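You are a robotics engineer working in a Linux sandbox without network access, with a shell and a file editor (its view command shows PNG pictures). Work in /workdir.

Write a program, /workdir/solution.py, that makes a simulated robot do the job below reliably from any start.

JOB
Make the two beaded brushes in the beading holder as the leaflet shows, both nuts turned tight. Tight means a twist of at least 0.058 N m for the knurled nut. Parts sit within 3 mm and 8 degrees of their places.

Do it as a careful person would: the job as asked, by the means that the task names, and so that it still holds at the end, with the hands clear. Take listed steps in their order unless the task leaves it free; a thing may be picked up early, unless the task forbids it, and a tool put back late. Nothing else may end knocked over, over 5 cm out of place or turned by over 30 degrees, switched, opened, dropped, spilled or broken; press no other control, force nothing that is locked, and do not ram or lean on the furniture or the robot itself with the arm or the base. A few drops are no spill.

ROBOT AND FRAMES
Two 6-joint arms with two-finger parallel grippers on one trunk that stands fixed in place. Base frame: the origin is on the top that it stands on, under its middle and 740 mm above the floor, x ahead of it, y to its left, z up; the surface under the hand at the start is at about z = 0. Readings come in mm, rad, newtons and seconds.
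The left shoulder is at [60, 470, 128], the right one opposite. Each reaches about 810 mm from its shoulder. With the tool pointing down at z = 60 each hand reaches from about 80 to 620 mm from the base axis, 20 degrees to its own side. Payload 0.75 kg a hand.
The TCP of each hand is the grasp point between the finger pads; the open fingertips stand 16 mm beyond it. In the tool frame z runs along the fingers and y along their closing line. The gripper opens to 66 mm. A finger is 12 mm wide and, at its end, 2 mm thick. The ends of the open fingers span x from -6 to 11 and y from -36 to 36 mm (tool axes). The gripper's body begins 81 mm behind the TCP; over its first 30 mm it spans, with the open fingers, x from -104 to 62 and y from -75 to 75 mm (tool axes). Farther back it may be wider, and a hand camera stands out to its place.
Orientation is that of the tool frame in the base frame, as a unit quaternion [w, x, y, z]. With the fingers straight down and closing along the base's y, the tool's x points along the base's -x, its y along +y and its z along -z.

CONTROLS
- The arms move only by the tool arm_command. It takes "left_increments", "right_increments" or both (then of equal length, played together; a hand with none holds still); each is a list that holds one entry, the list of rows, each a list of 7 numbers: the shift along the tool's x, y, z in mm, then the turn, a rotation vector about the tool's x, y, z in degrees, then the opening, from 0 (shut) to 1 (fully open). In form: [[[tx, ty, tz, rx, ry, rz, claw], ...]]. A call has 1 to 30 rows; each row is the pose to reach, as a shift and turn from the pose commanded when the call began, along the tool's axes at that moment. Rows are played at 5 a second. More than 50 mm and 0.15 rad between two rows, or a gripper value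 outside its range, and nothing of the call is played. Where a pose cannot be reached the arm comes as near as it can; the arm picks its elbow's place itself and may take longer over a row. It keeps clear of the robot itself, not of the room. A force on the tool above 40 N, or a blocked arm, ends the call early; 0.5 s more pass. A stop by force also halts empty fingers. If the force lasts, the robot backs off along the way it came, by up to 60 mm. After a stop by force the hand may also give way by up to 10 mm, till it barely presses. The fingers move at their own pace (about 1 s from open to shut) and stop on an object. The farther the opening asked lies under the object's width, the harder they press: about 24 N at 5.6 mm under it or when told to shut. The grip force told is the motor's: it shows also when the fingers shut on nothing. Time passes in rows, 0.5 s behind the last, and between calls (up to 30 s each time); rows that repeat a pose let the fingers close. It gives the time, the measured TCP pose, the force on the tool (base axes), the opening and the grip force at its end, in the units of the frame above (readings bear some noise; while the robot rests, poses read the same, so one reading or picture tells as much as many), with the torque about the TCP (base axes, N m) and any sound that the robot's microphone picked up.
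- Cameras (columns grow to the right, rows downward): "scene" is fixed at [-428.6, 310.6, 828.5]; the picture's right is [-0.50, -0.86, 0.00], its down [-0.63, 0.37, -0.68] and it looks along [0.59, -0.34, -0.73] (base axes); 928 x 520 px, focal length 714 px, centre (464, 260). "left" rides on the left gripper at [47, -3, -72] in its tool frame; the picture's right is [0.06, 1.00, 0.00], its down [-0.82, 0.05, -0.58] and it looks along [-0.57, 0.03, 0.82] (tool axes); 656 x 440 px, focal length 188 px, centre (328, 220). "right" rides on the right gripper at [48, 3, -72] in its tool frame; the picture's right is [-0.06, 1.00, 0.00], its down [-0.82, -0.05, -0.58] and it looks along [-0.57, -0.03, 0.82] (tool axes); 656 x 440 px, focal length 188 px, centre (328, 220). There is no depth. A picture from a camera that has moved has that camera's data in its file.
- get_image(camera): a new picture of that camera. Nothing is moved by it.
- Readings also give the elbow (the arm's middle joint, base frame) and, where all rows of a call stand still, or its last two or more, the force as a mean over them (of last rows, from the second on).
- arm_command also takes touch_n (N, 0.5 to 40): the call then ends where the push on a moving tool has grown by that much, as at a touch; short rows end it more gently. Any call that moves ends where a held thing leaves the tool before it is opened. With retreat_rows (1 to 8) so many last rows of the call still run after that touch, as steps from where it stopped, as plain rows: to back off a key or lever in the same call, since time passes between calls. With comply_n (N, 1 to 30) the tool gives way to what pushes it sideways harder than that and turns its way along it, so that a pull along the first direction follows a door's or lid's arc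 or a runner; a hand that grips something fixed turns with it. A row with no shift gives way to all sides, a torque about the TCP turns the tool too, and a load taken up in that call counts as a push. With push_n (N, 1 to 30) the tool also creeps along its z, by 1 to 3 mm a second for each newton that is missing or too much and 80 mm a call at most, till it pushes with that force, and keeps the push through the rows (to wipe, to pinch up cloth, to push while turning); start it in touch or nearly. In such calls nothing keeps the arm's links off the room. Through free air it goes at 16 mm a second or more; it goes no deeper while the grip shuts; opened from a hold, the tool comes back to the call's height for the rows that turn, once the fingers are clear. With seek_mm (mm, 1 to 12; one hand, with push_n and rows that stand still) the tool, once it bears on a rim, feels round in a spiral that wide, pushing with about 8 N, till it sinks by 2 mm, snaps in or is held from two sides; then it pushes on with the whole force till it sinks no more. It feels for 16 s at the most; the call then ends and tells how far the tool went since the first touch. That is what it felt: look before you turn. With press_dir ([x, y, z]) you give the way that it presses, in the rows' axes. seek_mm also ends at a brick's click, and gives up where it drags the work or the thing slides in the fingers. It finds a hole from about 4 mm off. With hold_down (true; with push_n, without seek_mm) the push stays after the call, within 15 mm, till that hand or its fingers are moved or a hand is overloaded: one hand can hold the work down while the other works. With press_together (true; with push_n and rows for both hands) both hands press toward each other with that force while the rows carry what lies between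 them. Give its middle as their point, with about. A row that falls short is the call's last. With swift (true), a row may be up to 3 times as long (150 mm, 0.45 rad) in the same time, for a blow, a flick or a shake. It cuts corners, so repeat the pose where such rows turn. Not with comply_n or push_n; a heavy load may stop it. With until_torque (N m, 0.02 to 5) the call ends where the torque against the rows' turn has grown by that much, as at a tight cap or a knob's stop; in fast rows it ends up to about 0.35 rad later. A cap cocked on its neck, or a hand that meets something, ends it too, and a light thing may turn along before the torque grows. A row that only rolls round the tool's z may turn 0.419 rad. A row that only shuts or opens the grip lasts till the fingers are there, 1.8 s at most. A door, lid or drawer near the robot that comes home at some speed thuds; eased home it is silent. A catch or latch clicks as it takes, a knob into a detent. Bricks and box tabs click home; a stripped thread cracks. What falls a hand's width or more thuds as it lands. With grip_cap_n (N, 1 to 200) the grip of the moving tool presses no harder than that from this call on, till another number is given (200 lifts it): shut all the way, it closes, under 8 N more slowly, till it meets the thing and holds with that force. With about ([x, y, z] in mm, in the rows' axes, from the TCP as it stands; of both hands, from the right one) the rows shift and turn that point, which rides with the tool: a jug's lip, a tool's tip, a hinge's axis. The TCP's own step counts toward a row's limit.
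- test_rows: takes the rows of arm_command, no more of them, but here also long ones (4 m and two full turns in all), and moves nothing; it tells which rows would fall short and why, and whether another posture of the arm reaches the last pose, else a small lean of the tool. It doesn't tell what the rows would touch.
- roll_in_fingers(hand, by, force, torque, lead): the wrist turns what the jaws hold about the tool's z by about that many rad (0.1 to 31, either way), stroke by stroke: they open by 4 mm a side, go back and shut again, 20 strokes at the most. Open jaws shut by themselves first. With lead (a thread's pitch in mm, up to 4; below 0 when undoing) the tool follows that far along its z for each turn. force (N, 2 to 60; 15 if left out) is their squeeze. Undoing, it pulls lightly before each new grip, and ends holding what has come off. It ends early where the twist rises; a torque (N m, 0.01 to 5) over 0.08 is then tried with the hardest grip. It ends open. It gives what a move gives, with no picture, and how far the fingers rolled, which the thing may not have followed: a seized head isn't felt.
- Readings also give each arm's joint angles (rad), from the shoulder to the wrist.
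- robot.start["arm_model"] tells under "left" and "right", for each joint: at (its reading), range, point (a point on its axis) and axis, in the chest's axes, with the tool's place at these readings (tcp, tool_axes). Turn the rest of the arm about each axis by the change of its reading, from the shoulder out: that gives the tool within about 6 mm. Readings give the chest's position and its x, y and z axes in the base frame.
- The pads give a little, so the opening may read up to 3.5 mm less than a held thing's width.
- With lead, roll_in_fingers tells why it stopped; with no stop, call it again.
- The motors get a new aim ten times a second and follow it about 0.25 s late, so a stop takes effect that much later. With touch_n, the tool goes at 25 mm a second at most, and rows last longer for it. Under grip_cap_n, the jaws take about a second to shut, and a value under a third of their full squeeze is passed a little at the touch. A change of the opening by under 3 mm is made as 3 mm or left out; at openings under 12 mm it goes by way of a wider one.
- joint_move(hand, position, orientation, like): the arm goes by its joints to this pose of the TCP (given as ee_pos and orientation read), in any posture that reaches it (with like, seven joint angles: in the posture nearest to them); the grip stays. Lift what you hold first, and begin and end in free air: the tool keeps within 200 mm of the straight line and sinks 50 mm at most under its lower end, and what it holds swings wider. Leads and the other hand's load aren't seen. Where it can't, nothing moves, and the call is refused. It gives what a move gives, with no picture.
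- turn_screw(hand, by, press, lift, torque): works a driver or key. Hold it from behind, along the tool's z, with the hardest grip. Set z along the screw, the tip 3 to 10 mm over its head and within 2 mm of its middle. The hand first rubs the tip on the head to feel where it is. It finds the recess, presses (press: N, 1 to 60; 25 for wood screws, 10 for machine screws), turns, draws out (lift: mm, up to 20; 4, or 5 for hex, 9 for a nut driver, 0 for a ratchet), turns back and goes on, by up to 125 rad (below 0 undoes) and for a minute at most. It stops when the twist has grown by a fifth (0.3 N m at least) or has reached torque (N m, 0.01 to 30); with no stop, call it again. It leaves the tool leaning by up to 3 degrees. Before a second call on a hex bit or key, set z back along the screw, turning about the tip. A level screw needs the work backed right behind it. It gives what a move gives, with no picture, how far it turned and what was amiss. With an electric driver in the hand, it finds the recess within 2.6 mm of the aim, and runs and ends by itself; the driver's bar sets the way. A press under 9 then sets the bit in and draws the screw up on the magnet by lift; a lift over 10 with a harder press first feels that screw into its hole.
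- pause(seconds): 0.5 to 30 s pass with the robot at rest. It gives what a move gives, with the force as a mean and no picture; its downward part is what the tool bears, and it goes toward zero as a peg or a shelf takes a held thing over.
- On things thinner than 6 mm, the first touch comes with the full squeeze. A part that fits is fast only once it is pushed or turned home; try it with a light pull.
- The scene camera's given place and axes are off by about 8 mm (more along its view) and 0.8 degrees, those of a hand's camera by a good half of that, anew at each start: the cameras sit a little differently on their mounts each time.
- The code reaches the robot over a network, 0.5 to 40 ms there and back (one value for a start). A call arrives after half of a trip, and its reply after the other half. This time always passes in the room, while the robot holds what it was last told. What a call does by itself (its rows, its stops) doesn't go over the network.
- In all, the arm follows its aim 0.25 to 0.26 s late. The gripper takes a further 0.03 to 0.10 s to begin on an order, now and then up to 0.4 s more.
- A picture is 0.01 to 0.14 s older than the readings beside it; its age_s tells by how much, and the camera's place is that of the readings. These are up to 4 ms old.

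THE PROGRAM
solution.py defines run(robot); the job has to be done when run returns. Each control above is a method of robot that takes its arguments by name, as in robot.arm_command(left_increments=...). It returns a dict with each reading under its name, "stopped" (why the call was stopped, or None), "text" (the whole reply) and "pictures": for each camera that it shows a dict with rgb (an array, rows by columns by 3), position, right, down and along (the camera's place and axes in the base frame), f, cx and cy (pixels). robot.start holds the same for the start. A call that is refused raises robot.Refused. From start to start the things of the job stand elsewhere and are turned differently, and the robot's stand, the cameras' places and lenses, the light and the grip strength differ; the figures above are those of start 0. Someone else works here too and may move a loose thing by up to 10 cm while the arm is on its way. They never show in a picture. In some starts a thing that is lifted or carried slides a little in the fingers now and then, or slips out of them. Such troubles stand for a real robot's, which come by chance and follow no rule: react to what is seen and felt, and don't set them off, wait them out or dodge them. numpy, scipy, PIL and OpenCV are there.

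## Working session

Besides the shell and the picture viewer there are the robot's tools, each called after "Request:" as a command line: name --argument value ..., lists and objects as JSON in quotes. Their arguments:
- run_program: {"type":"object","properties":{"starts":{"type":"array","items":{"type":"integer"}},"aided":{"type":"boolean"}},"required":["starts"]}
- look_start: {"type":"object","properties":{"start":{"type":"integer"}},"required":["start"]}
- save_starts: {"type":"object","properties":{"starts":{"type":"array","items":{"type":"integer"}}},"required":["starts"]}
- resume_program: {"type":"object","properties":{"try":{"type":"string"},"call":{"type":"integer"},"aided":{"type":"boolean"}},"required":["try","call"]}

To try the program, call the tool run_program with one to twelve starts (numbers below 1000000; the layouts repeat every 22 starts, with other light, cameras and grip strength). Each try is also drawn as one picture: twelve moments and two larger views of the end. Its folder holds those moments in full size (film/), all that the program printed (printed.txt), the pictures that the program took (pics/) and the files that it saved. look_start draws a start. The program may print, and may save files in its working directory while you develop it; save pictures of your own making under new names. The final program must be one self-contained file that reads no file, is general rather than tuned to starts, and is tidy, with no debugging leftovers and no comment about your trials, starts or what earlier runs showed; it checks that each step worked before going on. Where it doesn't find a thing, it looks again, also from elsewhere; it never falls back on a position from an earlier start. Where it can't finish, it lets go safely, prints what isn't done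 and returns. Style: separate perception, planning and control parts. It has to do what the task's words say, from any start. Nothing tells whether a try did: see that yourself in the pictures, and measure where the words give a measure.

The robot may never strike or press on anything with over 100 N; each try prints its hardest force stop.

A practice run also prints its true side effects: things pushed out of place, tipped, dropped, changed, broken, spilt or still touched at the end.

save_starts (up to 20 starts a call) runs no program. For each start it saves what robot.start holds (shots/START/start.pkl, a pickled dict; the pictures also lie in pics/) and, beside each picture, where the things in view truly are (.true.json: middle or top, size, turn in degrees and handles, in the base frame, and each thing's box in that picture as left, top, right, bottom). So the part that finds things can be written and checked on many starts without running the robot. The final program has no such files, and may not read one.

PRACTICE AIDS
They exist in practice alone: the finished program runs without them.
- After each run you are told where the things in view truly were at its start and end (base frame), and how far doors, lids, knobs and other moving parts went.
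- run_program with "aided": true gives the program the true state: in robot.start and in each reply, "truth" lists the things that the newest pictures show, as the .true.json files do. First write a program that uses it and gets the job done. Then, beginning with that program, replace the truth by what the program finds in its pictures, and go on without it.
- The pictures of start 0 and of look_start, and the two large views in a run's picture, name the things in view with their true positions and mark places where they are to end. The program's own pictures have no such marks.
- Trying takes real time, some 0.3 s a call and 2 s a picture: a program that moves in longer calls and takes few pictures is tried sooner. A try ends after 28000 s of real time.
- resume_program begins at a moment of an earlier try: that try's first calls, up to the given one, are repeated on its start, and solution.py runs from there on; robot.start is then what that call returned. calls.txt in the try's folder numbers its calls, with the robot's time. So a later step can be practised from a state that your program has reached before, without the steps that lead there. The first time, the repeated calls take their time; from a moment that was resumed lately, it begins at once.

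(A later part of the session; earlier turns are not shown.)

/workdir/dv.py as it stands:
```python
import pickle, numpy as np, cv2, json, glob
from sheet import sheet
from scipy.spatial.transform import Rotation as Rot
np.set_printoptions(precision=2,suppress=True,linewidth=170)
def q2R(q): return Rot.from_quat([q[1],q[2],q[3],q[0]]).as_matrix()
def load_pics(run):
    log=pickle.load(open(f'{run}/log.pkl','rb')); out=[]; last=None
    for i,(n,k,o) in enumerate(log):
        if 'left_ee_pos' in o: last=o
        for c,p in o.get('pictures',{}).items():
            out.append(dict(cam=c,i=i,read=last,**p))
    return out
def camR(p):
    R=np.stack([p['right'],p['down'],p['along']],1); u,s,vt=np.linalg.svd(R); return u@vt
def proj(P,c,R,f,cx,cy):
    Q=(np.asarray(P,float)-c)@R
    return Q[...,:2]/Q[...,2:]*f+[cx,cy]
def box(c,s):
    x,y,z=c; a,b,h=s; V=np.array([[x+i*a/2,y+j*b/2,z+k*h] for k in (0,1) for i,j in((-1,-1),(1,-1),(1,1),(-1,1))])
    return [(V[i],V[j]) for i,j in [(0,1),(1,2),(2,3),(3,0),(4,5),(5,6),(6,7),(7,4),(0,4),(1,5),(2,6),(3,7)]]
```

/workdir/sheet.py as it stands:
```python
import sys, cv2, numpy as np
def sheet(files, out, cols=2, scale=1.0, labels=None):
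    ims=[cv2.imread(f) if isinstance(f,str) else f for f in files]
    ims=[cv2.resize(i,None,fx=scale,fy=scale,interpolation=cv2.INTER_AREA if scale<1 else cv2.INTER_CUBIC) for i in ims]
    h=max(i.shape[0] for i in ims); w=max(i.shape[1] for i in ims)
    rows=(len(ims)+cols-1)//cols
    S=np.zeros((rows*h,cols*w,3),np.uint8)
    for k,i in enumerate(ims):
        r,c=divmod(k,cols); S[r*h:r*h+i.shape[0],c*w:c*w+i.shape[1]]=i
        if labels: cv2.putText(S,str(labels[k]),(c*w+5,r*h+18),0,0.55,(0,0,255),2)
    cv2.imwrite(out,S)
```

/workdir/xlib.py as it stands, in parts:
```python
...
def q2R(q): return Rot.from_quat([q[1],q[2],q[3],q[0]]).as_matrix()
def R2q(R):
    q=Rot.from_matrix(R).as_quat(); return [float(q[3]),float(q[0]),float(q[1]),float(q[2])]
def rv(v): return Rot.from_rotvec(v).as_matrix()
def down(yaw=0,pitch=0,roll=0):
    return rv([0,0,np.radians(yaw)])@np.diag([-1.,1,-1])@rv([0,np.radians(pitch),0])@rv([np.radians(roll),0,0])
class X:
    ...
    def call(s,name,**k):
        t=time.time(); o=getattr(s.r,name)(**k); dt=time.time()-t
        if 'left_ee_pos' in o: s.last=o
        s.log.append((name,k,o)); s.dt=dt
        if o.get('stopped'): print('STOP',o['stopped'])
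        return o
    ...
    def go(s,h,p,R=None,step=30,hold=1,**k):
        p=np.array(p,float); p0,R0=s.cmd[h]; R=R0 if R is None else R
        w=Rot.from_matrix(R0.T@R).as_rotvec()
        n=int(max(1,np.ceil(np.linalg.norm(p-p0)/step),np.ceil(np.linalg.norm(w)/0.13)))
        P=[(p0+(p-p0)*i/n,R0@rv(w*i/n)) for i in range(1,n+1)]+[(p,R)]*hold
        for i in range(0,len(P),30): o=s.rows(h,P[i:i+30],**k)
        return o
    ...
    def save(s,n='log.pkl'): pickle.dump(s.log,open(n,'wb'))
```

```bash
cd /workdir; ls runs; head -50 runs/005_start4/printed.txt | cut -c1-200
```

```text
003_start4
004_start4
005_start26
005_start4
left 0 [2.5 0.5 2.9] [-0.3 -0.2 -0.2]
left 1 [ 1.   2.7 -0.2] [-0.3 -0.2 -0.1]
left 2 [ 2.5 -1.3 -4.2] [-0.7  1.  -0.5]
left 3 [ 4.1  4.1 -0.4] [-0.9  0.3  0.2]
left 4 [ 3.2 -2.6 -6.6] [-0.7  0.7  0.1]
left 5 [ 3.2  1.3 -2.1] [-0.2  0.6 -0.5]
left 6 [ 2.3 -1.8 -8.3] [-1.3 -0.1  0.1]
left 7 [-1.   0.5 -1.2] [-0.6  0.4  0. ]
left 8 [ 1.4 -1.1 -4.8] [ 0.2  1.1 -0.4]
left 9 [ 0.8 15.7 -4.3] [ 0.1 -0.9 -0.8]
left 10 [ -1.1  13.2 -20.3] [ 0.4  1.2 -0.6]
left 11 [-3.5 12.8 -9.6] [ 0.2 -0.3 -0.8]
left 12 [-4.1 17.  -5.4] [ 0.8  0.3 -0.2]
left 13 [ -4.4  12.  -12.7] [ 0.9  0.3 -0.5]
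left 14 [-0.8 16.7 -4.9] [ 0.8  0.3 -0.7]
left 15 [ -0.3  13.5 -18.4] [-0.9  0.5 -0.4]
left 16 [ -3.1  13.3 -11. ] [ 0.2 -0.1 -0.7]
left 17 [-3.8 16.1 -6. ] [ 0.9 -0.1 -0.4]
left 18 [-1.8 17.1 -4. ] [ 0.4  0.2 -0.6]
left 19 [ 0.6 16.1 -3.9] [ 0.8 -0.4 -1. ]
left 20 [ -4.   12.  -10.9] [ 0.6  0.  -0.3]
left 21 [-0.8 16.8 -4.8] [ 0.3 -0.1 -0.5]
left 22 [ -2.7  13.1 -11.7] [ 0.6 -0.7 -0.8]
left 23 [-4.1 18.7 -5.8] [ 0.3 -0.4 -1.2]
left 24 [ -2.8  12.6 -10.8] [ 0.2 -0.6 -0.7]
left 25 [-3.  16.5 -6.8] [-0.5 -0.8 -0.3]
left 26 [-1.9 16.6 -4.9] [-0.  -0.9 -0.6]
left 27 [ -2.3  14.3 -10.8] [ 0.4  0.3 -0.4]
left 28 [-1.6 12.8 -9.4] [ 1.  -0.2 -0.7]
left 29 [-3.  14.5 -5.4] [ 1.  -0.6 -0.8]
left 30 [ -3.   13.4 -14.3] [ 0.5  0.2 -0.7]
left 31 [-3.1 16.4 -3.8] [ 0.2 -0.6 -0.2]
left 32 [-2.7 12.6 -9.5] [ 0.7  0.4 -0.5]
left 33 [-0.8 17.8 -5.1] [ 0.7 -0.7 -0.4]
left 34 [ -4.2  11.8 -10.8] [ 0.3  0.8 -0.5]
left 35 [-1.8 12.  -9.1] [ 0.1 -0.8 -0.7]
1 65.9 0.0 101.3
0.8 52.9 0.0 103.0
0.6 39.9 0.0 104.8
0.45 30.0 0.1 106.5
0.35 23.1 0.0 108.3
0.3 19.9 0.2 109.8
0.25 16.0 0.0 111.3
0.15 10.1 0.0 113.1
0.06 4.0 0.0 114.8
0 0.0 26.3 116.6
right 0 [ 0.7 -3.7 -3.6] [1.1 0.6 0.6]
right 1 [ 1.2 -0.3 -6.1] [0.4 1.3 0.2]
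right 2 [ 2.5 -1.4 -2.8] [ 0.8  0.2 -0. ]
right 3 [ 1.8  5.9 -4.2] [-0.1  1.   0.4]
```

```bash
cd /workdir; cat > calib.py <<'E'
from dv import *
from scipy.ndimage import map_coordinates
from scipy.optimize import least_squares
from scipy.sparse import lil_matrix
# params: holder cx,cy,hx,hy,hz,sx,sy,sd ; board cx,cy,x,y,z ; rest cx,cy,x,y,z
G0=np.array([165,-45,56,176,70,19,26,40, 165,225,110,280,8, 172,-285,140,146,6.])
def samples(g):
    P=[];T=[];N1=[];N2=[];K=[]
    def seg(a,b,n1,n2,k,n):
        for t in (np.arange(n)+.5)/n*.9+.05:
            P.append(a+(b-a)*t);T.append((b-a)/np.linalg.norm(b-a));N1.append(n1);N2.append(n2);K.append(k)
    E=np.eye(3)
    for (cx,cy,a,b,h),cnt in (((g[0],g[1],g[2],g[3],g[4]),(10,24,8)),(g[8:13],(12,24,0)),(g[13:18],(14,14,0))):
        c=np.array([cx,cy,h/2]); s=np.array([a,b,h])/2
        for ax in range(3):
            i,j=[k for k in range(3) if k!=ax]
            for u in (-1,1):
                for v in (-1,1):
                    m=c+E[i]*s[i]*u+E[j]*s[j]*v
                    if cnt[ax]: seg(m-E[ax]*s[ax],m+E[ax]*s[ax],E[i]*u,E[j]*v,0,cnt[ax])
    for sg in (-1,1):
        c=np.array([g[0],g[1]+sg*g[7],g[4]]); s=np.array([g[5],g[6]])/2
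        for ax in (0,1):
            for u in (-1,1):
                m=c+E[1-ax]*s[1-ax]*u
                seg(m-E[ax]*s[ax]*.8,m+E[ax]*s[ax]*.8,E[2],-E[1-ax]*u,1,5)
    return [np.array(v) for v in (P,T,N1,N2,K)]
def feats(rgb):
    f=rgb.astype(np.float32); s=f.sum(2)+30
    return dict(w=cv2.GaussianBlur((f[...,0]-f[...,1]),(0,0),.6),wn=(f[...,0]-f[...,1])/s,l=cv2.GaussianBlur(f.mean(2),(0,0),.6))
def match(F,S,c,R,p,rng):
    P,T,N1,N2,K=S; V=c-P
    f1=(V*N1).sum(1)>0; f2=(V*N2).sum(1)>0
    z=((P-c)@R)[:,2]
    vis=np.where(K==0,f1!=f2,f1)&(z>20)
    I=np.nonzero(vis)[0]; k=(p['f'],p['cx'],p['cy'])
    u=proj(P[I],c,R,*k); t=proj(P[I]+T[I]*.1,c,R,*k)-u; t/=np.linalg.norm(t,axis=1)[:,None]; n=np.stack([-t[:,1],t[:,0]],1)
    o=np.where((K[I]==0)[:,None],N1[I]+N2[I],N2[I]); d=proj(P[I]+o*.1,c,R,*k)-u
    n*=np.sign((d*n).sum(1))[:,None]
    H,W=F['l'].shape
    ok=(u[:,0]>5)&(u[:,0]<W-5)&(u[:,1]>5)&(u[:,1]<H-5); I,u,n=I[ok],u[ok],n[ok]
    s=np.arange(-rng-3,rng+3.01,.5); X=u[:,None]+s[None,:,None]*n[:,None]-.5
    g=lambda a:map_coordinates(F[a],[X[...,1],X[...,0]],order=1,mode='nearest')
    w,wn,l=g('w'),g('wn'),g('l'); soc=(K[I]==1)[:,None]
    v=np.where(soc,l,w); G=(v[:,5:-7]-v[:,7:-5])
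    good=np.where(soc,(wn[:,2:-10]>.04)&(l[:,10:-2]<.75*l[:,2:-10])&(wn[:,10:-2]>.02),(wn[:,2:-10]>.045)&(wn[:,10:-2]<0.0)&(l[:,10:-2]>45))
    ss=s[6:-6]; sc=G*good*np.exp(-.5*(ss/(rng*1.0))**2)
    j=np.clip(sc.argmax(1),1,len(ss)-2); r=np.arange(len(I)); a,b,cc=G[r,j-1],G[r,j],G[r,j+1]
    ok=(sc[r,j]>4)&(b>=a)&(b>=cc); off=ss[j]+.25*(a-cc)/np.minimum(a-2*b+cc,-1e-6)
    return I[ok],(u+off[:,None]*n)[ok],n[ok]
def pose(p,x): 
    R=camR(p); return p['position']+R@x[:3],R@Rot.from_rotvec(x[3:]).as_matrix()
def fit(p,S,x=None,ranges=(20,14,9,5,3,2)):
    F=feats(p['rgb']); x=np.zeros(6) if x is None else x
    for rng in ranges:
        I,u,n=match(F,S,*pose(p,x),p,rng)
        def res(x): return np.r_[((proj(S[0][I],*pose(p,x),p['f'],p['cx'],p['cy'])-u)*n).sum(1),x[:3]/15*rng/8,x[3:]/.1*rng/8]
        r=least_squares(res,x,loss='cauchy',f_scale=rng/5); x=r.x
    return x,(I,u,n),r.fun[:-6]
def draw(p,S,x,m):
    im=p['rgb'][:,:,::-1].copy(); c,R=pose(p,x)
    for q in proj(S[0][m[0]],c,R,p['f'],p['cx'],p['cy']): cv2.circle(im,np.int32((q-.5)*16),14,(255,0,0),-1,cv2.LINE_AA,4)
    return im
if __name__=='__main__':
    P=[p for r in ('005_start4','005_start26') for p in load_pics('runs/'+r) if p['i']>0 and p['cam']!='scene' and p['read'][p['cam']+'_ee_pos'][2]<260]
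    g=G0.copy(); X=[None]*len(P)
    for it in range(3):
        S=samples(g); O=[fit(p,S,x,(20,14,9,5,3) if it<2 else (3,2)) for p,x in zip(P,[None]*len(P) if it<2 else X)]; X=[o[0] for o in O]
        use=[i for i,o in enumerate(O) if (abs(o[2])<1.5).sum()>70]
        free=[2,3,4,5,6,7,9,10,11,12,13,14,15,16,17,8]
        def res(v):
            gg=g.copy(); gg[free]=v[:len(free)]; PP=samples(gg)[0]; out=[]
            for k,i in enumerate(use):
                p=P[i]; I,u,n=O[i][1]; x=v[len(free)+6*k:][:6]
                out.append(((proj(PP[I],*pose(p,x),p['f'],p['cx'],p['cy'])-u)*n).sum(1))
            out.append([(gg[9]-225)*100,(gg[8]-165)*100,(gg[14]+285)*30])
            return np.concatenate(out)
        v=np.r_[g[free],np.concatenate([X[i] for i in use])]; M=lil_matrix((len(res(v)),len(v))); M[:,:len(free)]=1; a=0
        for k,i in enumerate(use):
            m=len(O[i][1][0]); M[a:a+m,len(free)+6*k:len(free)+6*k+6]=1; a+=m
        r=least_squares(res,v,jac_sparsity=M,loss='cauchy',f_scale=.6,x_scale='jac',max_nfev=25); g[free]=r.x[:len(free)]
        for k,i in enumerate(use): X[i]=r.x[len(free)+6*k:][:6]
        print(len(use),len(P),g,np.median(abs(r.fun)),flush=True)
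    pickle.dump((g,X,use,[o[1] for o in O]),open('calib.pkl','wb'))
    S=samples(g); sheet([draw(P[i],S,X[i],O[i][1]) for i in range(0,len(P),16)],'v/a.png',3)
E
time python3 calib.py
```

```text
81 144 [ 165.    -45.     56.78  175.64   69.94   16.56   26.4    40.01  164.98  225.    109.97  278.77    8.07  172.57 -284.86  140.67  146.65    6.12] 0.28313901977536304
93 144 [ 165.    -45.     57.33  175.11   70.02   16.27   26.5    40.04  164.7   225.    109.78  277.8     7.98  173.42 -284.41  141.21  147.05    5.83] 0.2501234759442417
86 144 [ 165.    -45.     57.53  174.83   70.07   16.25   26.57   40.1   164.5   225.    109.61  276.79    8.01  173.93 -284.08  141.43  147.4     5.73] 0.18272230417776997
real	0m25.398s
user	0m25.315s
sys	0m0.212s
```

View /workdir/v/a.png

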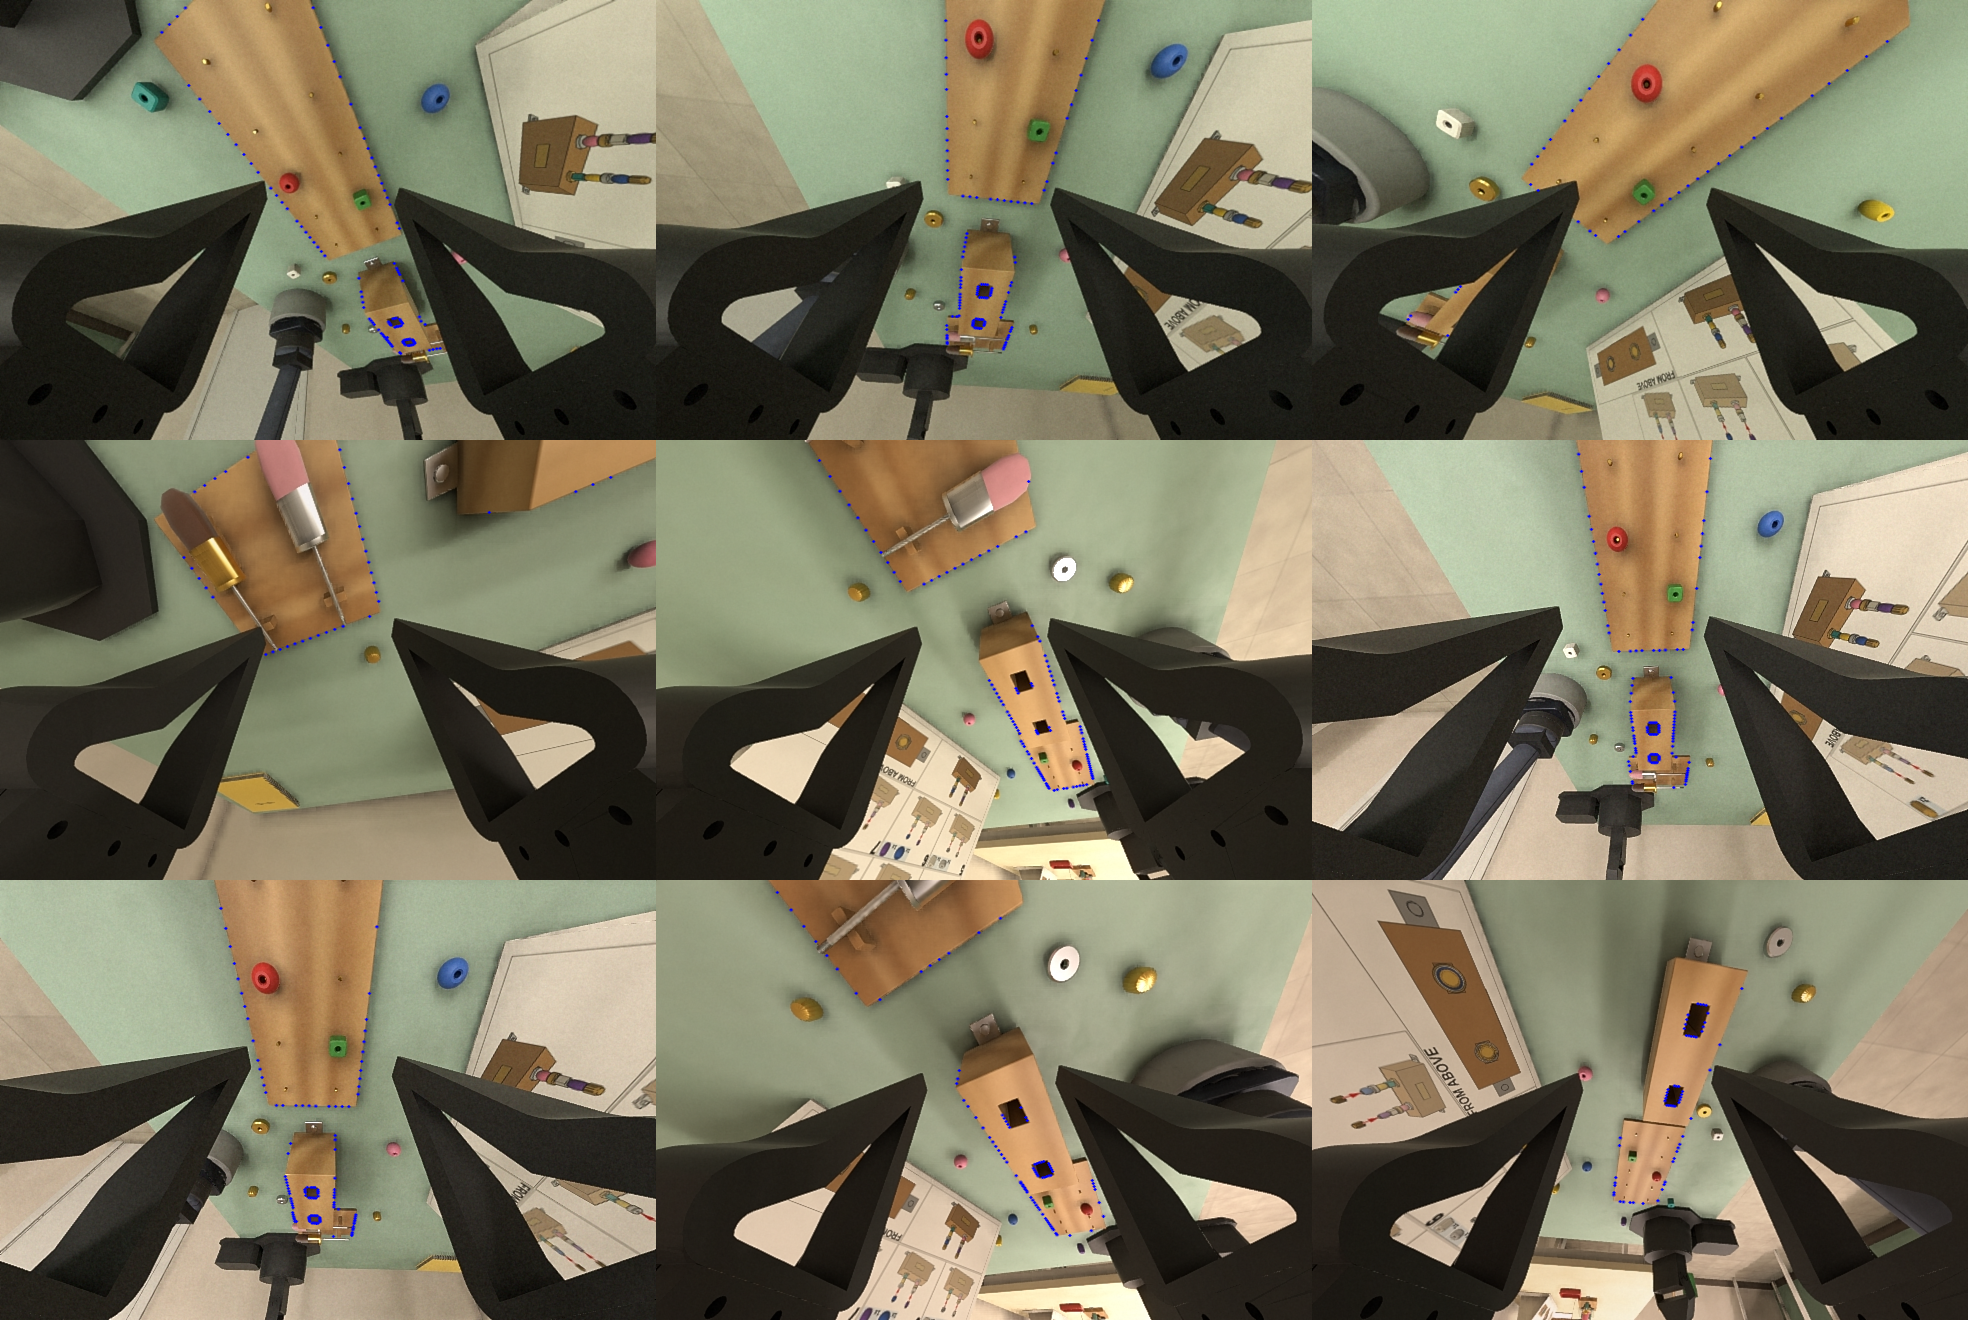

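```bash
cd /workdir; cat > calib2.py <<'E'
from calib import *
P=[dict(p,run=k) for k,r in enumerate(('005_start4','005_start26')) for p in load_pics('runs/'+r) if p['i']>0 and p['cam']!='scene' and p['read'][p['cam']+'_ee_pos'][2]<260]
g=np.array([165,-45,58,174,70,17,27,40, 165,225,110,276,8, 174,-285,142,148,6.]); X=[None]*len(P)
lens=np.zeros((4,4)); ci=lambda p:p['run']*2+(p['cam']=='right')
def pr(Pw,p,x,L):
    c,R=pose(p,x); Q=(Pw-c)@R; q=Q[:,:2]/Q[:,2:]
    return q*(1+L[0]+L[1]*(q*q).sum(1))[:,None]*p['f']+[p['cx']+L[2],p['cy']+L[3]]
free=[0,1,2,3,4,5,6,7,10,11,12,13,15,16,17]
for it in range(5):
    S=samples(g); O=[fit(p,S,x,(20,14,9,5,3) if it<3 else (4,3)) for p,x in zip(P,[None]*len(P) if it<3 else X)]; X=[o[0] for o in O]
    use=[i for i,o in enumerate(O) if (abs(o[2])<1.5).sum()>55]
    for gn in range(8):
        PP=samples(g)[0]; dP=[(samples(g+np.eye(len(g))[k]*.01)[0]-PP) for k in free]; nf=len(free)+16
        H=np.zeros((nf+6*len(use),)*2); b=np.zeros(len(H)); allr=[]
        for k,i in enumerate(use):
            p=P[i]; I,u,n=O[i][1]; L=lens[ci(p)]; r_=lambda Pw,x,L:((pr(Pw,p,x,L)-u)*n).sum(1); r=r_(PP[I],X[i],L)
            J=[(r_(PP[I]+d[I],X[i],L)-r)/.01 for d in dP]+[(r_(PP[I],X[i],L+e*1e-5)-r)/1e-5 for e in np.eye(4)]+[(r_(PP[I],X[i]+e*1e-5,L)-r)/1e-5 for e in np.eye(6)]
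            J=np.array(J).T; w=1/(1+(r/.5)**2); idx=np.r_[0:len(free),len(free)+4*ci(p)+np.arange(4),nf+6*k+np.arange(6)]
            H[np.ix_(idx,idx)]+=J.T@(J*w[:,None]); b[idx]-=J.T@(w*r); allr.append(r)
            H[idx[-6:],idx[-6:]]+=np.r_[[1e-4]*3,[1]*3]
        li=len(free)+np.arange(16); pw=np.tile([1e2,1e2,1e-2,1e-2],4) if it>=3 else 1e12; H[li,li]+=pw; b[li]-=pw*lens.ravel()
        d=np.linalg.solve(H,b); g[free]+=d[:len(free)]; lens+=d[li].reshape(4,4)
        for k,i in enumerate(use): X[i]=X[i]+d[nf+6*k:][:6]
    print(len(use),g,np.median(abs(np.concatenate(allr))),flush=True)
    if it==2: pickle.dump((g.copy(),list(X),use,[o[1] for o in O]),open('calib.pkl','wb'))
print(np.round(lens*[100,100,1,1],2))
E
time python3 calib2.py
```

```text
131 [ 165.09  -49.51   59.72  170.07   66.41   16.8    27.73   41.92  165.    225.    109.61  269.22    6.39  177.18 -285.    144.52  149.54    4.06] 0.11386786015596219
137 [ 165.07  -49.68   59.76  169.62   66.55   16.79   27.79   42.03  165.    225.    109.41  268.64    6.87  177.28 -285.    144.75  149.7     4.12] 0.1029482211551621
136 [ 165.03  -49.7    59.75  169.59   66.53   16.79   27.79   42.02  165.    225.    109.41  268.64    6.86  177.27 -285.    144.74  149.69    4.13] 0.09594112560512727
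136 [ 165.04  -49.68   59.72  169.53   66.57   16.79   27.78   42.01  165.    225.    109.38  268.7     6.86  177.27 -285.    144.75  149.75    4.15] 0.09542418781302711
136 [ 165.03  -49.71   59.72  169.53   66.6    16.78   27.78   42.01  165.    225.    109.38  268.72    6.87  177.27 -285.    144.75  149.73    4.16] 0.09621913717349849
[[ 0.07 -0.02  0.04  0.47]
 [-0.08 -0.04 -0.15  0.11]
 [ 0.11 -0.    0.05  0.31]
 [ 0.05 -0.02  0.01  0.28]]
real	0m26.019s
user	0m26.048s
sys	0m0.156s
```

```bash
cd /workdir; cat > kin.py <<'E'
from calib import *
def fk(m,q,frames=False):
    R=np.eye(3); t=np.zeros(3); A=[];Pn=[]
    for j in range(7):
        a=np.array(m['axis'][j]); p=np.array(m['point'][j])
        if not a.any(): A.append(a);Pn.append(p); continue
        a=a/np.linalg.norm(a); A.append(R@a); Pn.append(R@p+t+[0,0,128])
        Rj=Rot.from_rotvec(a*(q[j]-m['at'][j])).as_matrix(); t=t+R@(p-Rj@p); R=R@Rj
    o=(R@np.array(m['tcp'])+t+[0,0,128],R@np.array(m['tool_axes']).T)
    return o+(np.array(A),np.array(Pn)) if frames else o
if __name__=='__main__':
    P=[dict(p,run=k) for k,r in enumerate(('005_start4','005_start26')) for p in load_pics('runs/'+r) if p['i']>0 and p['cam']!='scene' and p['read'][p['cam']+'_ee_pos'][2]<260]
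    g,X,use,M=pickle.load(open('calib.pkl','rb'))
    AM=[pickle.load(open(f'runs/{r}/log.pkl','rb'))[0][2]['arm_model'] for r in ('005_start4','005_start26')]
    D={}
    for i in use:
        p=P[i]; h=p['cam']; rd=p['read']; q=np.array(rd[h+'_joint angles']); pe=np.array(rd[h+'_ee_pos']); Re=q2R(rd[h+'_orientation'])
        c,R=pose(p,X[i]); c=c+[0,0,1.1]; R0=camR(p); cm=Re.T@(p['position']-pe); Rm=Re.T@R0
        Rt=R@Rm.T; pt=c-Rt@cm; pf,Rf=fk(AM[p['run']][h],q)
        D.setdefault((p['run'],h),[]).append(dict(q=q,pe=pe,Re=Re,pt=pt,Rt=Rt,n=len(M[i][0]),i=i,cm=cm,Rm=Rm,m=AM[p['run']][h],F=rd[h+'_wrist_force']))
    pickle.dump(D,open('kin.pkl','wb'))
    for k,v in D.items():
        print(k,v[0]['cm'],v[0]['Rm'].ravel())
        for d in v[:12]:
            pf,Rf=fk(d['m'],d['q'])
            print(d['q'][[0,1,3,4,5,6]],'dp',d['pt']-d['pe'],'dr tool',np.degrees(Rot.from_matrix(d['Re'].T@d['Rt']).as_rotvec()),'base',np.degrees(Rot.from_matrix(d['Rt']@d['Re'].T).as_rotvec()),'fk',np.round(pf-d['pe'],1),d['n'])
E
python3 kin.py
```

```text
(0, 'left') [ 47.34  -3.24 -72.26] [ 0.06 -0.82 -0.57  1.    0.05  0.03 -0.   -0.57  0.82]
[ 1.05 -0.25  2.18 -0.    1.2  -1.08] dp [-5.92 -1.87 -4.9 ] dr tool [-0.06 -1.99 -0.76] base [-1.72  1.02  0.75] fk [-0.1 -0.4  0.5] 143
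[1.09 0.25 1.47 0.22 1.45 1.34] dp [-0.95 -3.9  -3.68] dr tool [ 1.01  1.23 -0.32] base [-1.22  0.94  0.51] fk [ 0.2  0.1 -0.7] 149
[ 1.18 -0.11  2.01 -0.01  1.26  0.35] dp [-4.7  -3.83 -5.26] dr tool [ 1.31 -0.31 -0.61] base [-1.11  0.74  0.63] fk [ 0.  -0.   0.3] 64
[1.24 0.16 1.55 0.22 1.19 0.79] dp [-1.96 -4.43 -3.24] dr tool [ 1.17 -0.03 -0.64] base [-1.02  0.61  0.6 ] fk [ 0.   0.2 -0.8] 146
[ 1.06  0.    1.81 -0.    1.35  0.68] dp [-3.27 -3.75 -4.91] dr tool [ 1.54  0.27 -0.44] base [-1.33  0.82  0.46] fk [0.6 0.  0.4] 130
[ 1.22  0.79  0.56  0.23  2.   -0.37] dp [-3.27 -2.27 -4.38] dr tool [ 1.18 -1.72  0.79] base [-1.73  1.4  -0.14] fk [-0.  -0.1  0.3] 136
[ 1.31  0.1   1.72 -0.    1.35  1.5 ] dp [-2.82 -2.65 -5.5 ] dr tool [ 0.45  1.13 -0.4 ] base [-0.65  1.02  0.42] fk [0.2 0.1 0. ] 127
[1.2  0.35 1.22 0.17 1.55 0.21] dp [-3.51 -3.65 -3.96] dr tool [ 1.63 -0.68 -0.02] base [-1.45  0.98  0.16] fk [0.2 0.2 0.1] 133
[ 1.21 -0.19  1.97 -0.01  1.39 -0.49] dp [-6.43 -2.55 -5.1 ] dr tool [ 0.94 -1.61 -0.34] base [-1.47  1.14  0.37] fk [-0.1  0.2 -0.7] 168
[ 1.42  0.85  0.38 -0.2   2.17 -0.56] dp [-2.48 -1.32 -8.54] dr tool [ 0.88 -1.45  1.29] base [-0.95  1.63 -0.99] fk [ 0.2 -0.3  0.3] 154
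[ 1.36  0.64  0.86  0.    1.66 -0.17] dp [-3.67 -2.29 -6.33] dr tool [ 1.27 -1.11  0.26] base [-1.16  1.22 -0.22] fk [-0.2 -0.  -0.3] 140
[ 1.09 -0.19  1.97  0.29  1.22 -1.15] dp [-4.79 -2.98 -2.93] dr tool [-0.51 -1.96 -0.74] base [-1.78  0.87  0.85] fk [ 0.2 -0.3  0.6] 108
(0, 'right') [ 47.68   2.95 -72.09] [-0.06 -0.82 -0.57  1.   -0.05 -0.03 -0.   -0.57  0.82]
[ 1.33  0.11  1.62 -0.02  1.43  0.2 ] dp [ 0.01  2.89 -3.11] dr tool [ 0.28 -0.78  2.87] base [ 0.63 -0.63 -2.85] fk [ 0.4 -0.1  0.6] 147
[ 1.01 -0.16  2.15  0.33  1.14 -0.68] dp [ 0.07  1.16 -2.82] dr tool [ 0.5  -0.29  2.87] base [-0.42  0.02 -2.9 ] fk [-0.1  0.6  0.3] 159
[ 1.33  0.16  1.71 -0.01  1.28  0.27] dp [ 0.01  2.35 -2.98] dr tool [ 0.25 -0.84  2.81] base [ 0.64 -0.66 -2.8 ] fk [ 0.1 -0.1 -0. ] 128
[ 0.93  0.01  1.83 -0.1   1.81 -0.86] dp [ 0.55  1.26 -3.42] dr tool [ 0.36 -0.22  2.98] base [-0.32 -1.62 -2.52] fk [-0.2  0.1 -0.1] 125
[ 1.27  0.    1.95 -0.01  1.2   0.06] dp [ 0.05  2.01 -2.82] dr tool [ 0.3  -0.74  2.77] base [ 0.62 -0.56 -2.76] fk [-0.3 -0.4  0.1] 157
[ 1.16  0.3   1.35  0.28  1.64 -0.17] dp [-0.2   2.56 -3.71] dr tool [ 0.5  -0.53  3.06] base [-0.59 -0.7  -3.01] fk [0.2 0.2 0.6] 128
[ 1.07 -0.26  2.21 -0.01  1.21  0.41] dp [ 0.59  1.72 -2.4 ] dr tool [ 0.09 -0.9   2.78] base [ 0.49 -0.84 -2.76] fk [0.1 0.  0.3] 87
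[ 1.04  0.01  1.85  0.3   1.47 -1.  ] dp [ 0.15  1.55 -3.02] dr tool [ 0.26 -0.06  3.02] base [-0.9  -0.21 -2.89] fk [ 0.4 -0.   0.3] 120
[ 1.21  0.33  1.5  -0.01  1.32 -0.96] dp [ 0.02  2.19 -2.92] dr tool [ 0.31 -0.12  2.79] base [ 0.29 -0.23 -2.79] fk [0.3 0.2 0.4] 128
[ 1.13  0.08  1.82  0.23  1.44 -0.88] dp [-0.22  1.58 -3.39] dr tool [ 0.35 -0.12  2.96] base [-0.61 -0.49 -2.88] fk [-0.3 -0.1 -0.1] 140
[ 1.31 -0.1   2.15 -0.41  1.24 -0.33] dp [-0.22  2.33 -2.43] dr tool [ 0.4  -0.55  2.65] base [ 1.45 -0.79 -2.18] fk [-0.2  0.5  0. ] 136
[ 0.37 -0.47  2.37  0.42  1.37 -1.42] dp [ 0.29  0.6  -2.85] dr tool [0.26 0.06 2.92] base [-0.75  0.74 -2.74] fk [-0.1  0.1 -0. ] 140
(1, 'left') [ 46.99  -2.45 -72.09] [ 0.06 -0.82 -0.57  1.    0.05  0.03  0.   -0.57  0.82]
[ 1.05 -0.25  2.19 -0.    1.2  -1.08] dp [ -6.33 -11.2  -10.31] dr tool [ 0.29 -1.69 -1.16] base [-1.29  1.15  1.14] fk [-0.6 -0.1 -0.3] 148
[1.09 0.25 1.47 0.22 1.45 1.34] dp [  3.86   3.22 -11.51] dr tool [ 1.12  1.79 -0.73] base [-1.41  1.48  0.9 ] fk [0.  0.  0.4] 125
[ 1.18 -0.11  2.01 -0.01  1.26  0.35] dp [  3.81  -5.75 -11.01] dr tool [ 1.54  0.08 -1.11] base [-0.98  1.17  1.12] fk [ 0.2  0.2 -0.1] 79
[1.25 0.16 1.55 0.21 1.18 0.81] dp [  6.46  -4.49 -10.23] dr tool [ 1.38  0.64 -1.15] base [-0.93  1.42  0.87] fk [0.7 0.2 0.3] 144
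[ 1.07 -0.    1.81 -0.    1.34  0.7 ] dp [  5.75  -1.84 -10.98] dr tool [ 1.77  0.89 -0.87] base [-1.32  1.47  0.89] fk [0.3 0.  0.1] 103
[ 1.22  0.78  0.58  0.23  2.   -0.37] dp [ -2.1   -9.77 -11.39] dr tool [ 1.27 -1.04  0.37] base [-0.97  1.38  0.08] fk [-0.4 -0.1  0.4] 131
[ 1.32  0.09  1.73 -0.    1.34  1.5 ] dp [  3.8    4.24 -11.58] dr tool [ 0.62  1.53 -0.83] base [-0.9   1.37  0.86] fk [-0.2 -0.1  0.6] 110
[1.2  0.35 1.22 0.17 1.55 0.22] dp [  3.73  -7.92 -10.79] dr tool [ 1.96 -0.22 -0.46] base [-1.2   1.54  0.51] fk [0.  0.2 0.1] 128
[ 1.22 -0.2   1.97 -0.01  1.38 -0.49] dp [ -3.11 -10.75 -11.09] dr tool [ 1.26 -1.16 -0.78] base [-0.98  1.39  0.8 ] fk [ 0.2 -0.4  0.1] 157
[ 1.42  0.87  0.34 -0.2   2.2  -0.57] dp [ -0.64  -7.6  -15.24] dr tool [ 0.96 -1.09  0.9 ] base [-0.64  1.48 -0.59] fk [ 0.1 -0.   0.5] 151
[ 1.36  0.64  0.86 -0.    1.66 -0.17] dp [  0.4   -9.83 -12.03] dr tool [ 1.48 -0.64 -0.15] base [-0.71  1.44  0.18] fk [ 0.  -0.4  0.4] 133
[ 1.08 -0.18  1.98  0.29  1.2  -1.16] dp [ -6.45 -13.06  -5.37] dr tool [-0.16 -1.61 -1.19] base [-1.23  1.08  1.17] fk [ 0.1 -0.2  0.1] 108
(1, 'right') [ 47.25   2.59 -72.26] [-0.06 -0.82 -0.57  1.   -0.05 -0.03  0.   -0.58  0.82]
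[ 1.33  0.11  1.61 -0.02  1.43  0.19] dp [ 1.41 -0.69 -7.  ] dr tool [ 0.3  -0.59  2.86] base [ 0.44 -0.58 -2.84] fk [0.  0.6 0.7] 105
[ 1.01 -0.15  2.15  0.33  1.14 -0.68] dp [ 2.15  0.18 -7.67] dr tool [ 0.36 -0.13  2.85] base [-0.57  0.14 -2.82] fk [0.  0.5 0.7] 74
[ 1.33  0.15  1.72 -0.02  1.27  0.28] dp [ 1.58 -1.32 -6.77] dr tool [ 0.2  -0.6   2.79] base [ 0.47 -0.49 -2.78] fk [ 0.2 -0.  -0.3] 112
[ 0.93  0.    1.85 -0.1   1.8  -0.86] dp [ 2.38 -2.16 -6.75] dr tool [ 0.34 -0.06  3.01] base [-0.48 -1.63 -2.51] fk [-0.2 -0.1  0. ] 87
[ 1.27  0.    1.94 -0.01  1.2   0.06] dp [ 2.39 -1.2  -6.38] dr tool [ 0.25 -0.49  2.75] base [ 0.4  -0.41 -2.75] fk [-0.1 -0.1 -0.1] 113
[ 1.16  0.3   1.35  0.28  1.65 -0.17] dp [ 0.95 -0.36 -8.  ] dr tool [ 0.25 -0.37  3.08] base [-0.69 -0.41 -3.  ] fk [ 0.1 -0.2  0.2] 83
[ 1.04  0.01  1.85  0.3   1.46 -1.01] dp [ 1.75  0.94 -7.92] dr tool [0.3  0.06 2.98] base [-0.97 -0.28 -2.82] fk [ 0.2 -0.   0.3] 76
[ 1.21  0.34  1.5  -0.02  1.32 -0.95] dp [ 3.2   2.46 -6.9 ] dr tool [0.24 0.12 2.75] base [ 0.07 -0.32 -2.75] fk [ 0.3 -0.3  0.1] 72
[ 1.11  0.08  1.82  0.23  1.43 -0.89] dp [ 2.16  0.85 -7.85] dr tool [0.34 0.07 2.93] base [-0.76 -0.53 -2.8 ] fk [ 0.3 -0.2 -0.2] 82
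[ 1.31 -0.1   2.16 -0.41  1.24 -0.32] dp [ 4.04  0.28 -4.47] dr tool [ 0.23 -0.26  2.59] base [ 1.14 -0.69 -2.25] fk [0.2 0.  0.4] 88
[ 0.37 -0.47  2.38  0.42  1.36 -1.42] dp [ 2.43  0.64 -7.67] dr tool [0.28 0.25 3.  ] base [-0.92  0.72 -2.78] fk [-0.5 -0.1  0.2] 72
[ 1.18 -0.22  2.03 -0.02  1.33  0.22] dp [ 1.3  -1.64 -6.38] dr tool [ 0.19 -0.61  2.81] base [ 0.43 -0.53 -2.8 ] fk [-0.1  0.1 -0.1] 81
```

```bash
cd /workdir; cat > kin2.py <<'E'
from kin import *
D=pickle.load(open('kin.pkl','rb')); JJ=[0,1,3,4,5,6]
def rows(d,feat):
    pf,Rf,A,Pn=fk(d['m'],d['q'],True); A=A[JJ];Pn=Pn[JJ]; pe,Re=d['pe'],d['Re']
    c=pe+Re@d['cm']
    J=np.concatenate([np.cross(A,c-Pn),A],1).T
    # gravity torques
    coms=[(1,(Pn[1]+Pn[2])/2*.6+Pn[2]*.4,.8),(2,(Pn[2]+Pn[3])/2,.32),(3,(Pn[3]+Pn[4])/2,.41),(4,(Pn[4]+Pn[5])/2,.11),(5,pe+Re@[5,0,-110],.6)]
    tau=np.array([sum(A[j]@np.cross(p-Pn[j],[0,0,-9.81*m]) for k,p,m in coms if k>=j) for j in range(6)])/1000
    cols=[J,np.block([[Re,np.zeros((3,3))],[np.zeros((3,3)),Re]])]
    if 'g' in feat: cols.append((J*tau)[:,1:5])
    if 'b' in feat: cols.append((J*np.tanh(tau/.1))[:,3:5])
    if 's' in feat: cols.append(J*(d['q'][JJ]-[1,0,1.6,0,1.4,0]))
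    if 'f' in feat:
        F=np.array(d['F']); cols.append((J*np.tanh(np.cross(A,pe-Pn)@F/300))[:,:3])
    ct=d['pt']+d['Rt']@d['cm']
    return np.concatenate(cols,1),np.r_[ct-c,Rot.from_matrix(d['Rt']@Re.T).as_rotvec()],tau
W=np.r_[1,1,1,200,200,200]
for k,v in D.items():
  print(k)
  for feat in ('','g','gb','gbs','gbf'):
    R=[rows(d,feat) for d in v]; A=np.concatenate([r[0]*W[:,None] for r in R]); b=np.concatenate([r[1]*W for r in R]); w=np.ones(len(b))
    for _ in range(10):
        x=np.linalg.solve(A.T@(A*w[:,None])+np.diag(np.r_[[400]*6,[.01]*3,[1e4]*3,[400]*(A.shape[1]-12)])*.1,A.T@(w*b)); r=A@x-b; w=1/(1+(r/.6)**2)
    r=r.reshape(-1,6); print(feat,'rms',1.48*np.median(abs(r),0)*[1,1,1,.286,.286,.286],'off',np.degrees(x[:6]),'mount',x[6:9],np.degrees(x[9:12]),np.degrees(x[12:]))
E
python3 kin2.py
```

```text
(0, 'left')
 rms [0.67 0.62 0.7  0.12 0.17 0.08] off [-0.4  -0.14  0.7   1.78 -1.08 -0.35] mount [-0.06 -1.97  2.93] [-0.26 -0.4   0.03] []
g rms [0.63 0.7  0.32 0.18 0.14 0.08] off [-0.39 -0.47  0.91  1.78 -1.01 -0.36] mount [-0.15 -2.06  3.51] [-0.24 -0.37  0.01] [ 0.05 -0.08  0.47  0.02]
gb rms [0.59 0.72 0.31 0.14 0.13 0.08] off [-0.39 -0.46  0.89  1.78 -1.01 -0.36] mount [-0.14 -2.04  3.52] [-0.24 -0.36  0.01] [ 0.05 -0.07  0.63  1.1  -0.01 -0.19]
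gbs rms [0.63 0.34 0.38 0.1  0.15 0.07] off [-0.46  0.08  0.73  1.79 -1.07 -0.37] mount [-0.1  -2.16  3.66] [-0.26 -0.35  0.03] [-0.07 -0.01  1.2   0.37 -0.03 -0.26  0.21  0.32 -0.38  0.27 -0.73 -0.02]
gbf rms [0.57 0.39 0.3  0.12 0.15 0.09] off [-0.4  -0.45  0.88  1.77 -1.04 -0.38] mount [-0.2  -2.1   3.46] [-0.24 -0.34 -0.  ] [ 0.05 -0.06  0.34  1.5   0.04 -0.26 -0.01 -0.06  0.06]
(0, 'right')
 rms [0.3  0.21 0.14 0.06 0.08 0.04] off [ 0.35  0.22  0.24 -0.52 -0.76  3.16] mount [-0.22  0.01  0.62] [-0.23 -0.42  0.12] []
g rms [0.3  0.17 0.16 0.05 0.08 0.04] off [ 0.35  0.19  0.36 -0.53 -0.74  3.16] mount [-0.23  0.02  0.68] [-0.23 -0.42  0.12] [ 0.01 -0.04 -0.04  0.17]
gb rms [0.3  0.17 0.16 0.05 0.08 0.04] off [ 0.35  0.19  0.36 -0.53 -0.74  3.16] mount [-0.23  0.02  0.68] [-0.23 -0.42  0.12] [ 0.01 -0.04 -0.02  0.16 -0.    0.  ]
gbs rms [0.31 0.14 0.17 0.05 0.08 0.04] off [ 0.35 -0.41  0.41 -0.53 -0.75  3.16] mount [-0.15 -0.01  0.68] [-0.24 -0.38  0.13] [ 0.14 -0.06  2.09  0.13 -0.05  0.02  0.02 -0.73  0.08  0.97  0.04  0.03]
gbf rms [0.34 0.2  0.16 0.05 0.07 0.04] off [ 0.35  0.18  0.23 -0.53 -0.73  3.16] mount [-0.17 -0.    0.72] [-0.23 -0.42  0.13] [ 0.01 -0.    0.02  0.17 -0.01 -0.    0.02  0.   -0.01]
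(1, 'left')
 rms [0.66 0.78 0.94 0.12 0.14 0.07] off [-0.34 -0.26  0.88  1.82 -1.12  0.05] mount [-9.02  2.99  8.2 ] [-0.06  0.02 -0.03] []
g rms [0.62 0.9  0.4  0.15 0.15 0.06] off [-0.34 -0.63  0.65  1.8  -0.97  0.09] mount [-9.04  2.96  9.11] [-0.03  0.05 -0.01] [0.06 0.04 0.51 0.05]
gb rms [0.57 0.91 0.4  0.14 0.14 0.07] off [-0.35 -0.63  0.64  1.8  -0.97  0.09] mount [-9.03  2.95  9.13] [-0.03  0.05 -0.01] [ 0.06  0.04  0.32  0.98  0.03 -0.16]
gbs rms [0.74 0.44 0.38 0.1  0.13 0.06] off [-0.39 -0.76  1.52  1.8  -1.17  0.07] mount [-9.21  2.77  8.45] [-0.03  0.04 -0.02] [ 0.09 -0.16  0.12  0.11 -0.04 -0.19  0.15 -0.62 -0.48 -0.31 -0.74 -0.03]
gbf rms [0.45 0.62 0.46 0.16 0.13 0.08] off [-0.34 -0.56  1.13  1.79 -1.09  0.11] mount [-9.13  2.93  8.52] [-0.03  0.05  0.01] [ 0.05 -0.07 -0.06  1.54  0.08 -0.24 -0.03 -0.07  0.08]
(1, 'right')
 rms [0.56 0.17 0.17 0.11 0.1  0.04] off [ 0.41  0.2   0.27 -0.46 -0.74  3.19] mount [ 1.6  -3.39  4.19] [-0.2  -0.22  0.13] []
g rms [0.56 0.18 0.18 0.08 0.09 0.04] off [ 0.41  0.15  0.07 -0.47 -0.75  3.18] mount [ 1.58 -3.36  4.2 ] [-0.21 -0.21  0.14] [ 0.01  0.06 -0.12  0.08]
gb rms [0.55 0.17 0.19 0.08 0.1  0.04] off [ 0.41  0.15  0.1  -0.47 -0.74  3.17] mount [ 1.6  -3.35  4.22] [-0.21 -0.21  0.14] [ 0.01  0.05  0.19 -0.11 -0.06  0.05]
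gbs rms [0.5  0.15 0.19 0.07 0.1  0.04] off [ 0.39 -0.35  0.18 -0.47 -0.72  3.16] mount [ 1.6  -3.37  4.39] [-0.22 -0.18  0.16] [ 0.12  0.02  1.4  -0.12 -0.08  0.06  0.08 -0.61  0.05  0.56 -0.01  0.02]
gbf rms [0.56 0.19 0.23 0.09 0.1  0.04] off [ 0.41  0.15  0.15 -0.47 -0.74  3.17] mount [ 1.62 -3.36  4.21] [-0.21 -0.21  0.14] [ 0.01  0.04  0.18 -0.06 -0.06  0.04  0.01 -0.02  0.01]
```

```bash
cd /workdir; cat >> xlib.py <<'E'
JJ=[0,1,3,4,5,6]
def fk(m,q):
    R=np.eye(3); t=np.zeros(3); A=[];Pn=[]
    for k,j in enumerate(JJ):
        a=np.array(m['axis'][j]); p=np.array(m['point'][j])
        a=a/np.linalg.norm(a); A.append(R@a); Pn.append(R@p+t+[0,0,128])
        Rj=rv(a*(q[k]-m['at'][j])); t=t+R@(p-Rj@p); R=R@Rj
    u,s,vt=np.linalg.svd(R@np.array(m['tool_axes']).T); p=R@np.array(m['tcp'])+t+[0,0,128]; A=np.array(A)
    return p,u@vt,np.concatenate([np.cross(A,p-np.array(Pn)),A],1).T
def ik(m,p,R,q):
    q=np.array(q,float)
    for _ in range(20):
        a,B,J=fk(m,q); q+=np.linalg.solve(J,np.r_[p-a,Rot.from_matrix(R@B.T).as_rotvec()])
    return q
E
cat > exp3.py <<'E'
def run(robot):
    x=X(robot); out=[]
    for h,p,R in (('left',[165,-8,160],down(-90)),('right',[165,-92,160],down(90))):
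        m=robot.start['arm_model'][h]
        x.go(h,[p[0],p[1],220],R); p=np.array(p,float)
        o=x.call('joint_move',hand=h,position=list(p),orientation=R2q(R)); x.cmd[h]=(p,R)
        def rec(tag):
            q=np.array(x.last[h+'_joint angles'])[JJ]
            out.append(dict(h=h,tag=tag,qc=ik(m,*x.cmd[h],q),q=q,qe=ik(m,*x.pose(h),q),p=x.pose(h)[0],pc=x.cmd[h][0],F=x.last[h+'_wrist_force'],M=x.last[h+'_moment'],t=x.last['clock']))
        rec('jm'); x.call('pause',seconds=2); rec('pause')
        q0=ik(m,p,R,np.array(x.last[h+'_joint angles'])[JJ])
        for v in list(range(0,9))+list(range(8,-9,-1))+list(range(-8,9,2))+[8,8,0,0,-8,-8,0,0]:
            qc=q0+v*.003*np.array([1,1,-1,1,1,1]); x.rows(h,[fk(m,qc)[:2]]); rec(v)
        x.go(h,[220,np.sign(p[1]+50)*300,260],down(0))
    pickle.dump(out,open('out.pkl','wb')); x.save()
E
cat xlib.py exp3.py > solution.py
```

```text
(no output)
```

Request:
run_program --starts '[4]'

```text
start 4: the program ran to its end; ended at 84 s after 94 calls; force stops 0; side effects: none; picture: runs/006_start4/film.png
truly, at the start (base frame, mm): pink blush brush middle [172.0, -247.0, 26.0], turned -90.0 degrees; pink round bead middle [283.0, 10.0, 9.0], turned -121.0 degrees; gold disc bead middle [91.0, 50.0, 5.0], turned 17.0 degrees; white cube bead middle [52.0, 95.0, 8.0], turned 8.0 degrees; purple barrel bead middle [183.0, 460.0, 10.0], turned -50.0 degrees; brown contour brush middle [172.0, -323.0, 26.0], turned -90.0 degrees; teal cube bead middle [77.0, 339.0, 8.0], turned 15.0 degrees; yellow barrel bead middle [357.0, 323.0, 10.0], turned -167.0 degrees; silver disc bead middle [89.0, -165.0, 5.0], turned -179.0 degrees; blue round bead middle [283.0, 228.0, 9.0], turned 132.0 degrees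; knurled nut middle [38.0, -128.0, 9.0], turned -166.0 degrees; knurled nut middle [297.0, -231.0, 9.0], turned 19.0 degrees; notebook middle [625.0, -620.0, 7.0], turned -95.0 degrees; red round bead middle [136.0, 225.0, 17.0], turned -90.0 degrees; green cube bead middle [194.0, 171.0, 16.0], turned -90.0 degrees; leaflet middle [447.0, 58.0, 133.0], turned -80.0 degrees
truly, at the end (base frame, mm): pink blush brush middle [172.0, -247.0, 26.0], turned -90.0 degrees; pink round bead middle [283.0, 10.0, 9.0], turned -121.0 degrees; gold disc bead middle [91.0, 50.0, 5.0], turned 17.0 degrees; white cube bead middle [52.0, 95.0, 8.0], turned 8.0 degrees; purple barrel bead middle [183.0, 460.0, 10.0], turned -50.0 degrees; brown contour brush middle [172.0, -323.0, 26.0], turned -90.0 degrees; teal cube bead middle [77.0, 339.0, 8.0], turned 15.0 degrees; yellow barrel bead middle [357.0, 323.0, 10.0], turned -167.0 degrees; silver disc bead middle [89.0, -165.0, 5.0], turned -179.0 degrees; blue round bead middle [283.0, 228.0, 9.0], turned 132.0 degrees; knurled nut middle [38.0, -128.0, 9.0], turned -166.0 degrees; knurled nut middle [297.0, -231.0, 9.0], turned 19.0 degrees; red round bead middle [136.0, 225.0, 17.0], turned -90.0 degrees; green cube bead middle [194.0, 171.0, 16.0], turned -90.0 degrees; leaflet middle [447.0, 58.0, 133.0], turned -80.0 degrees
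```

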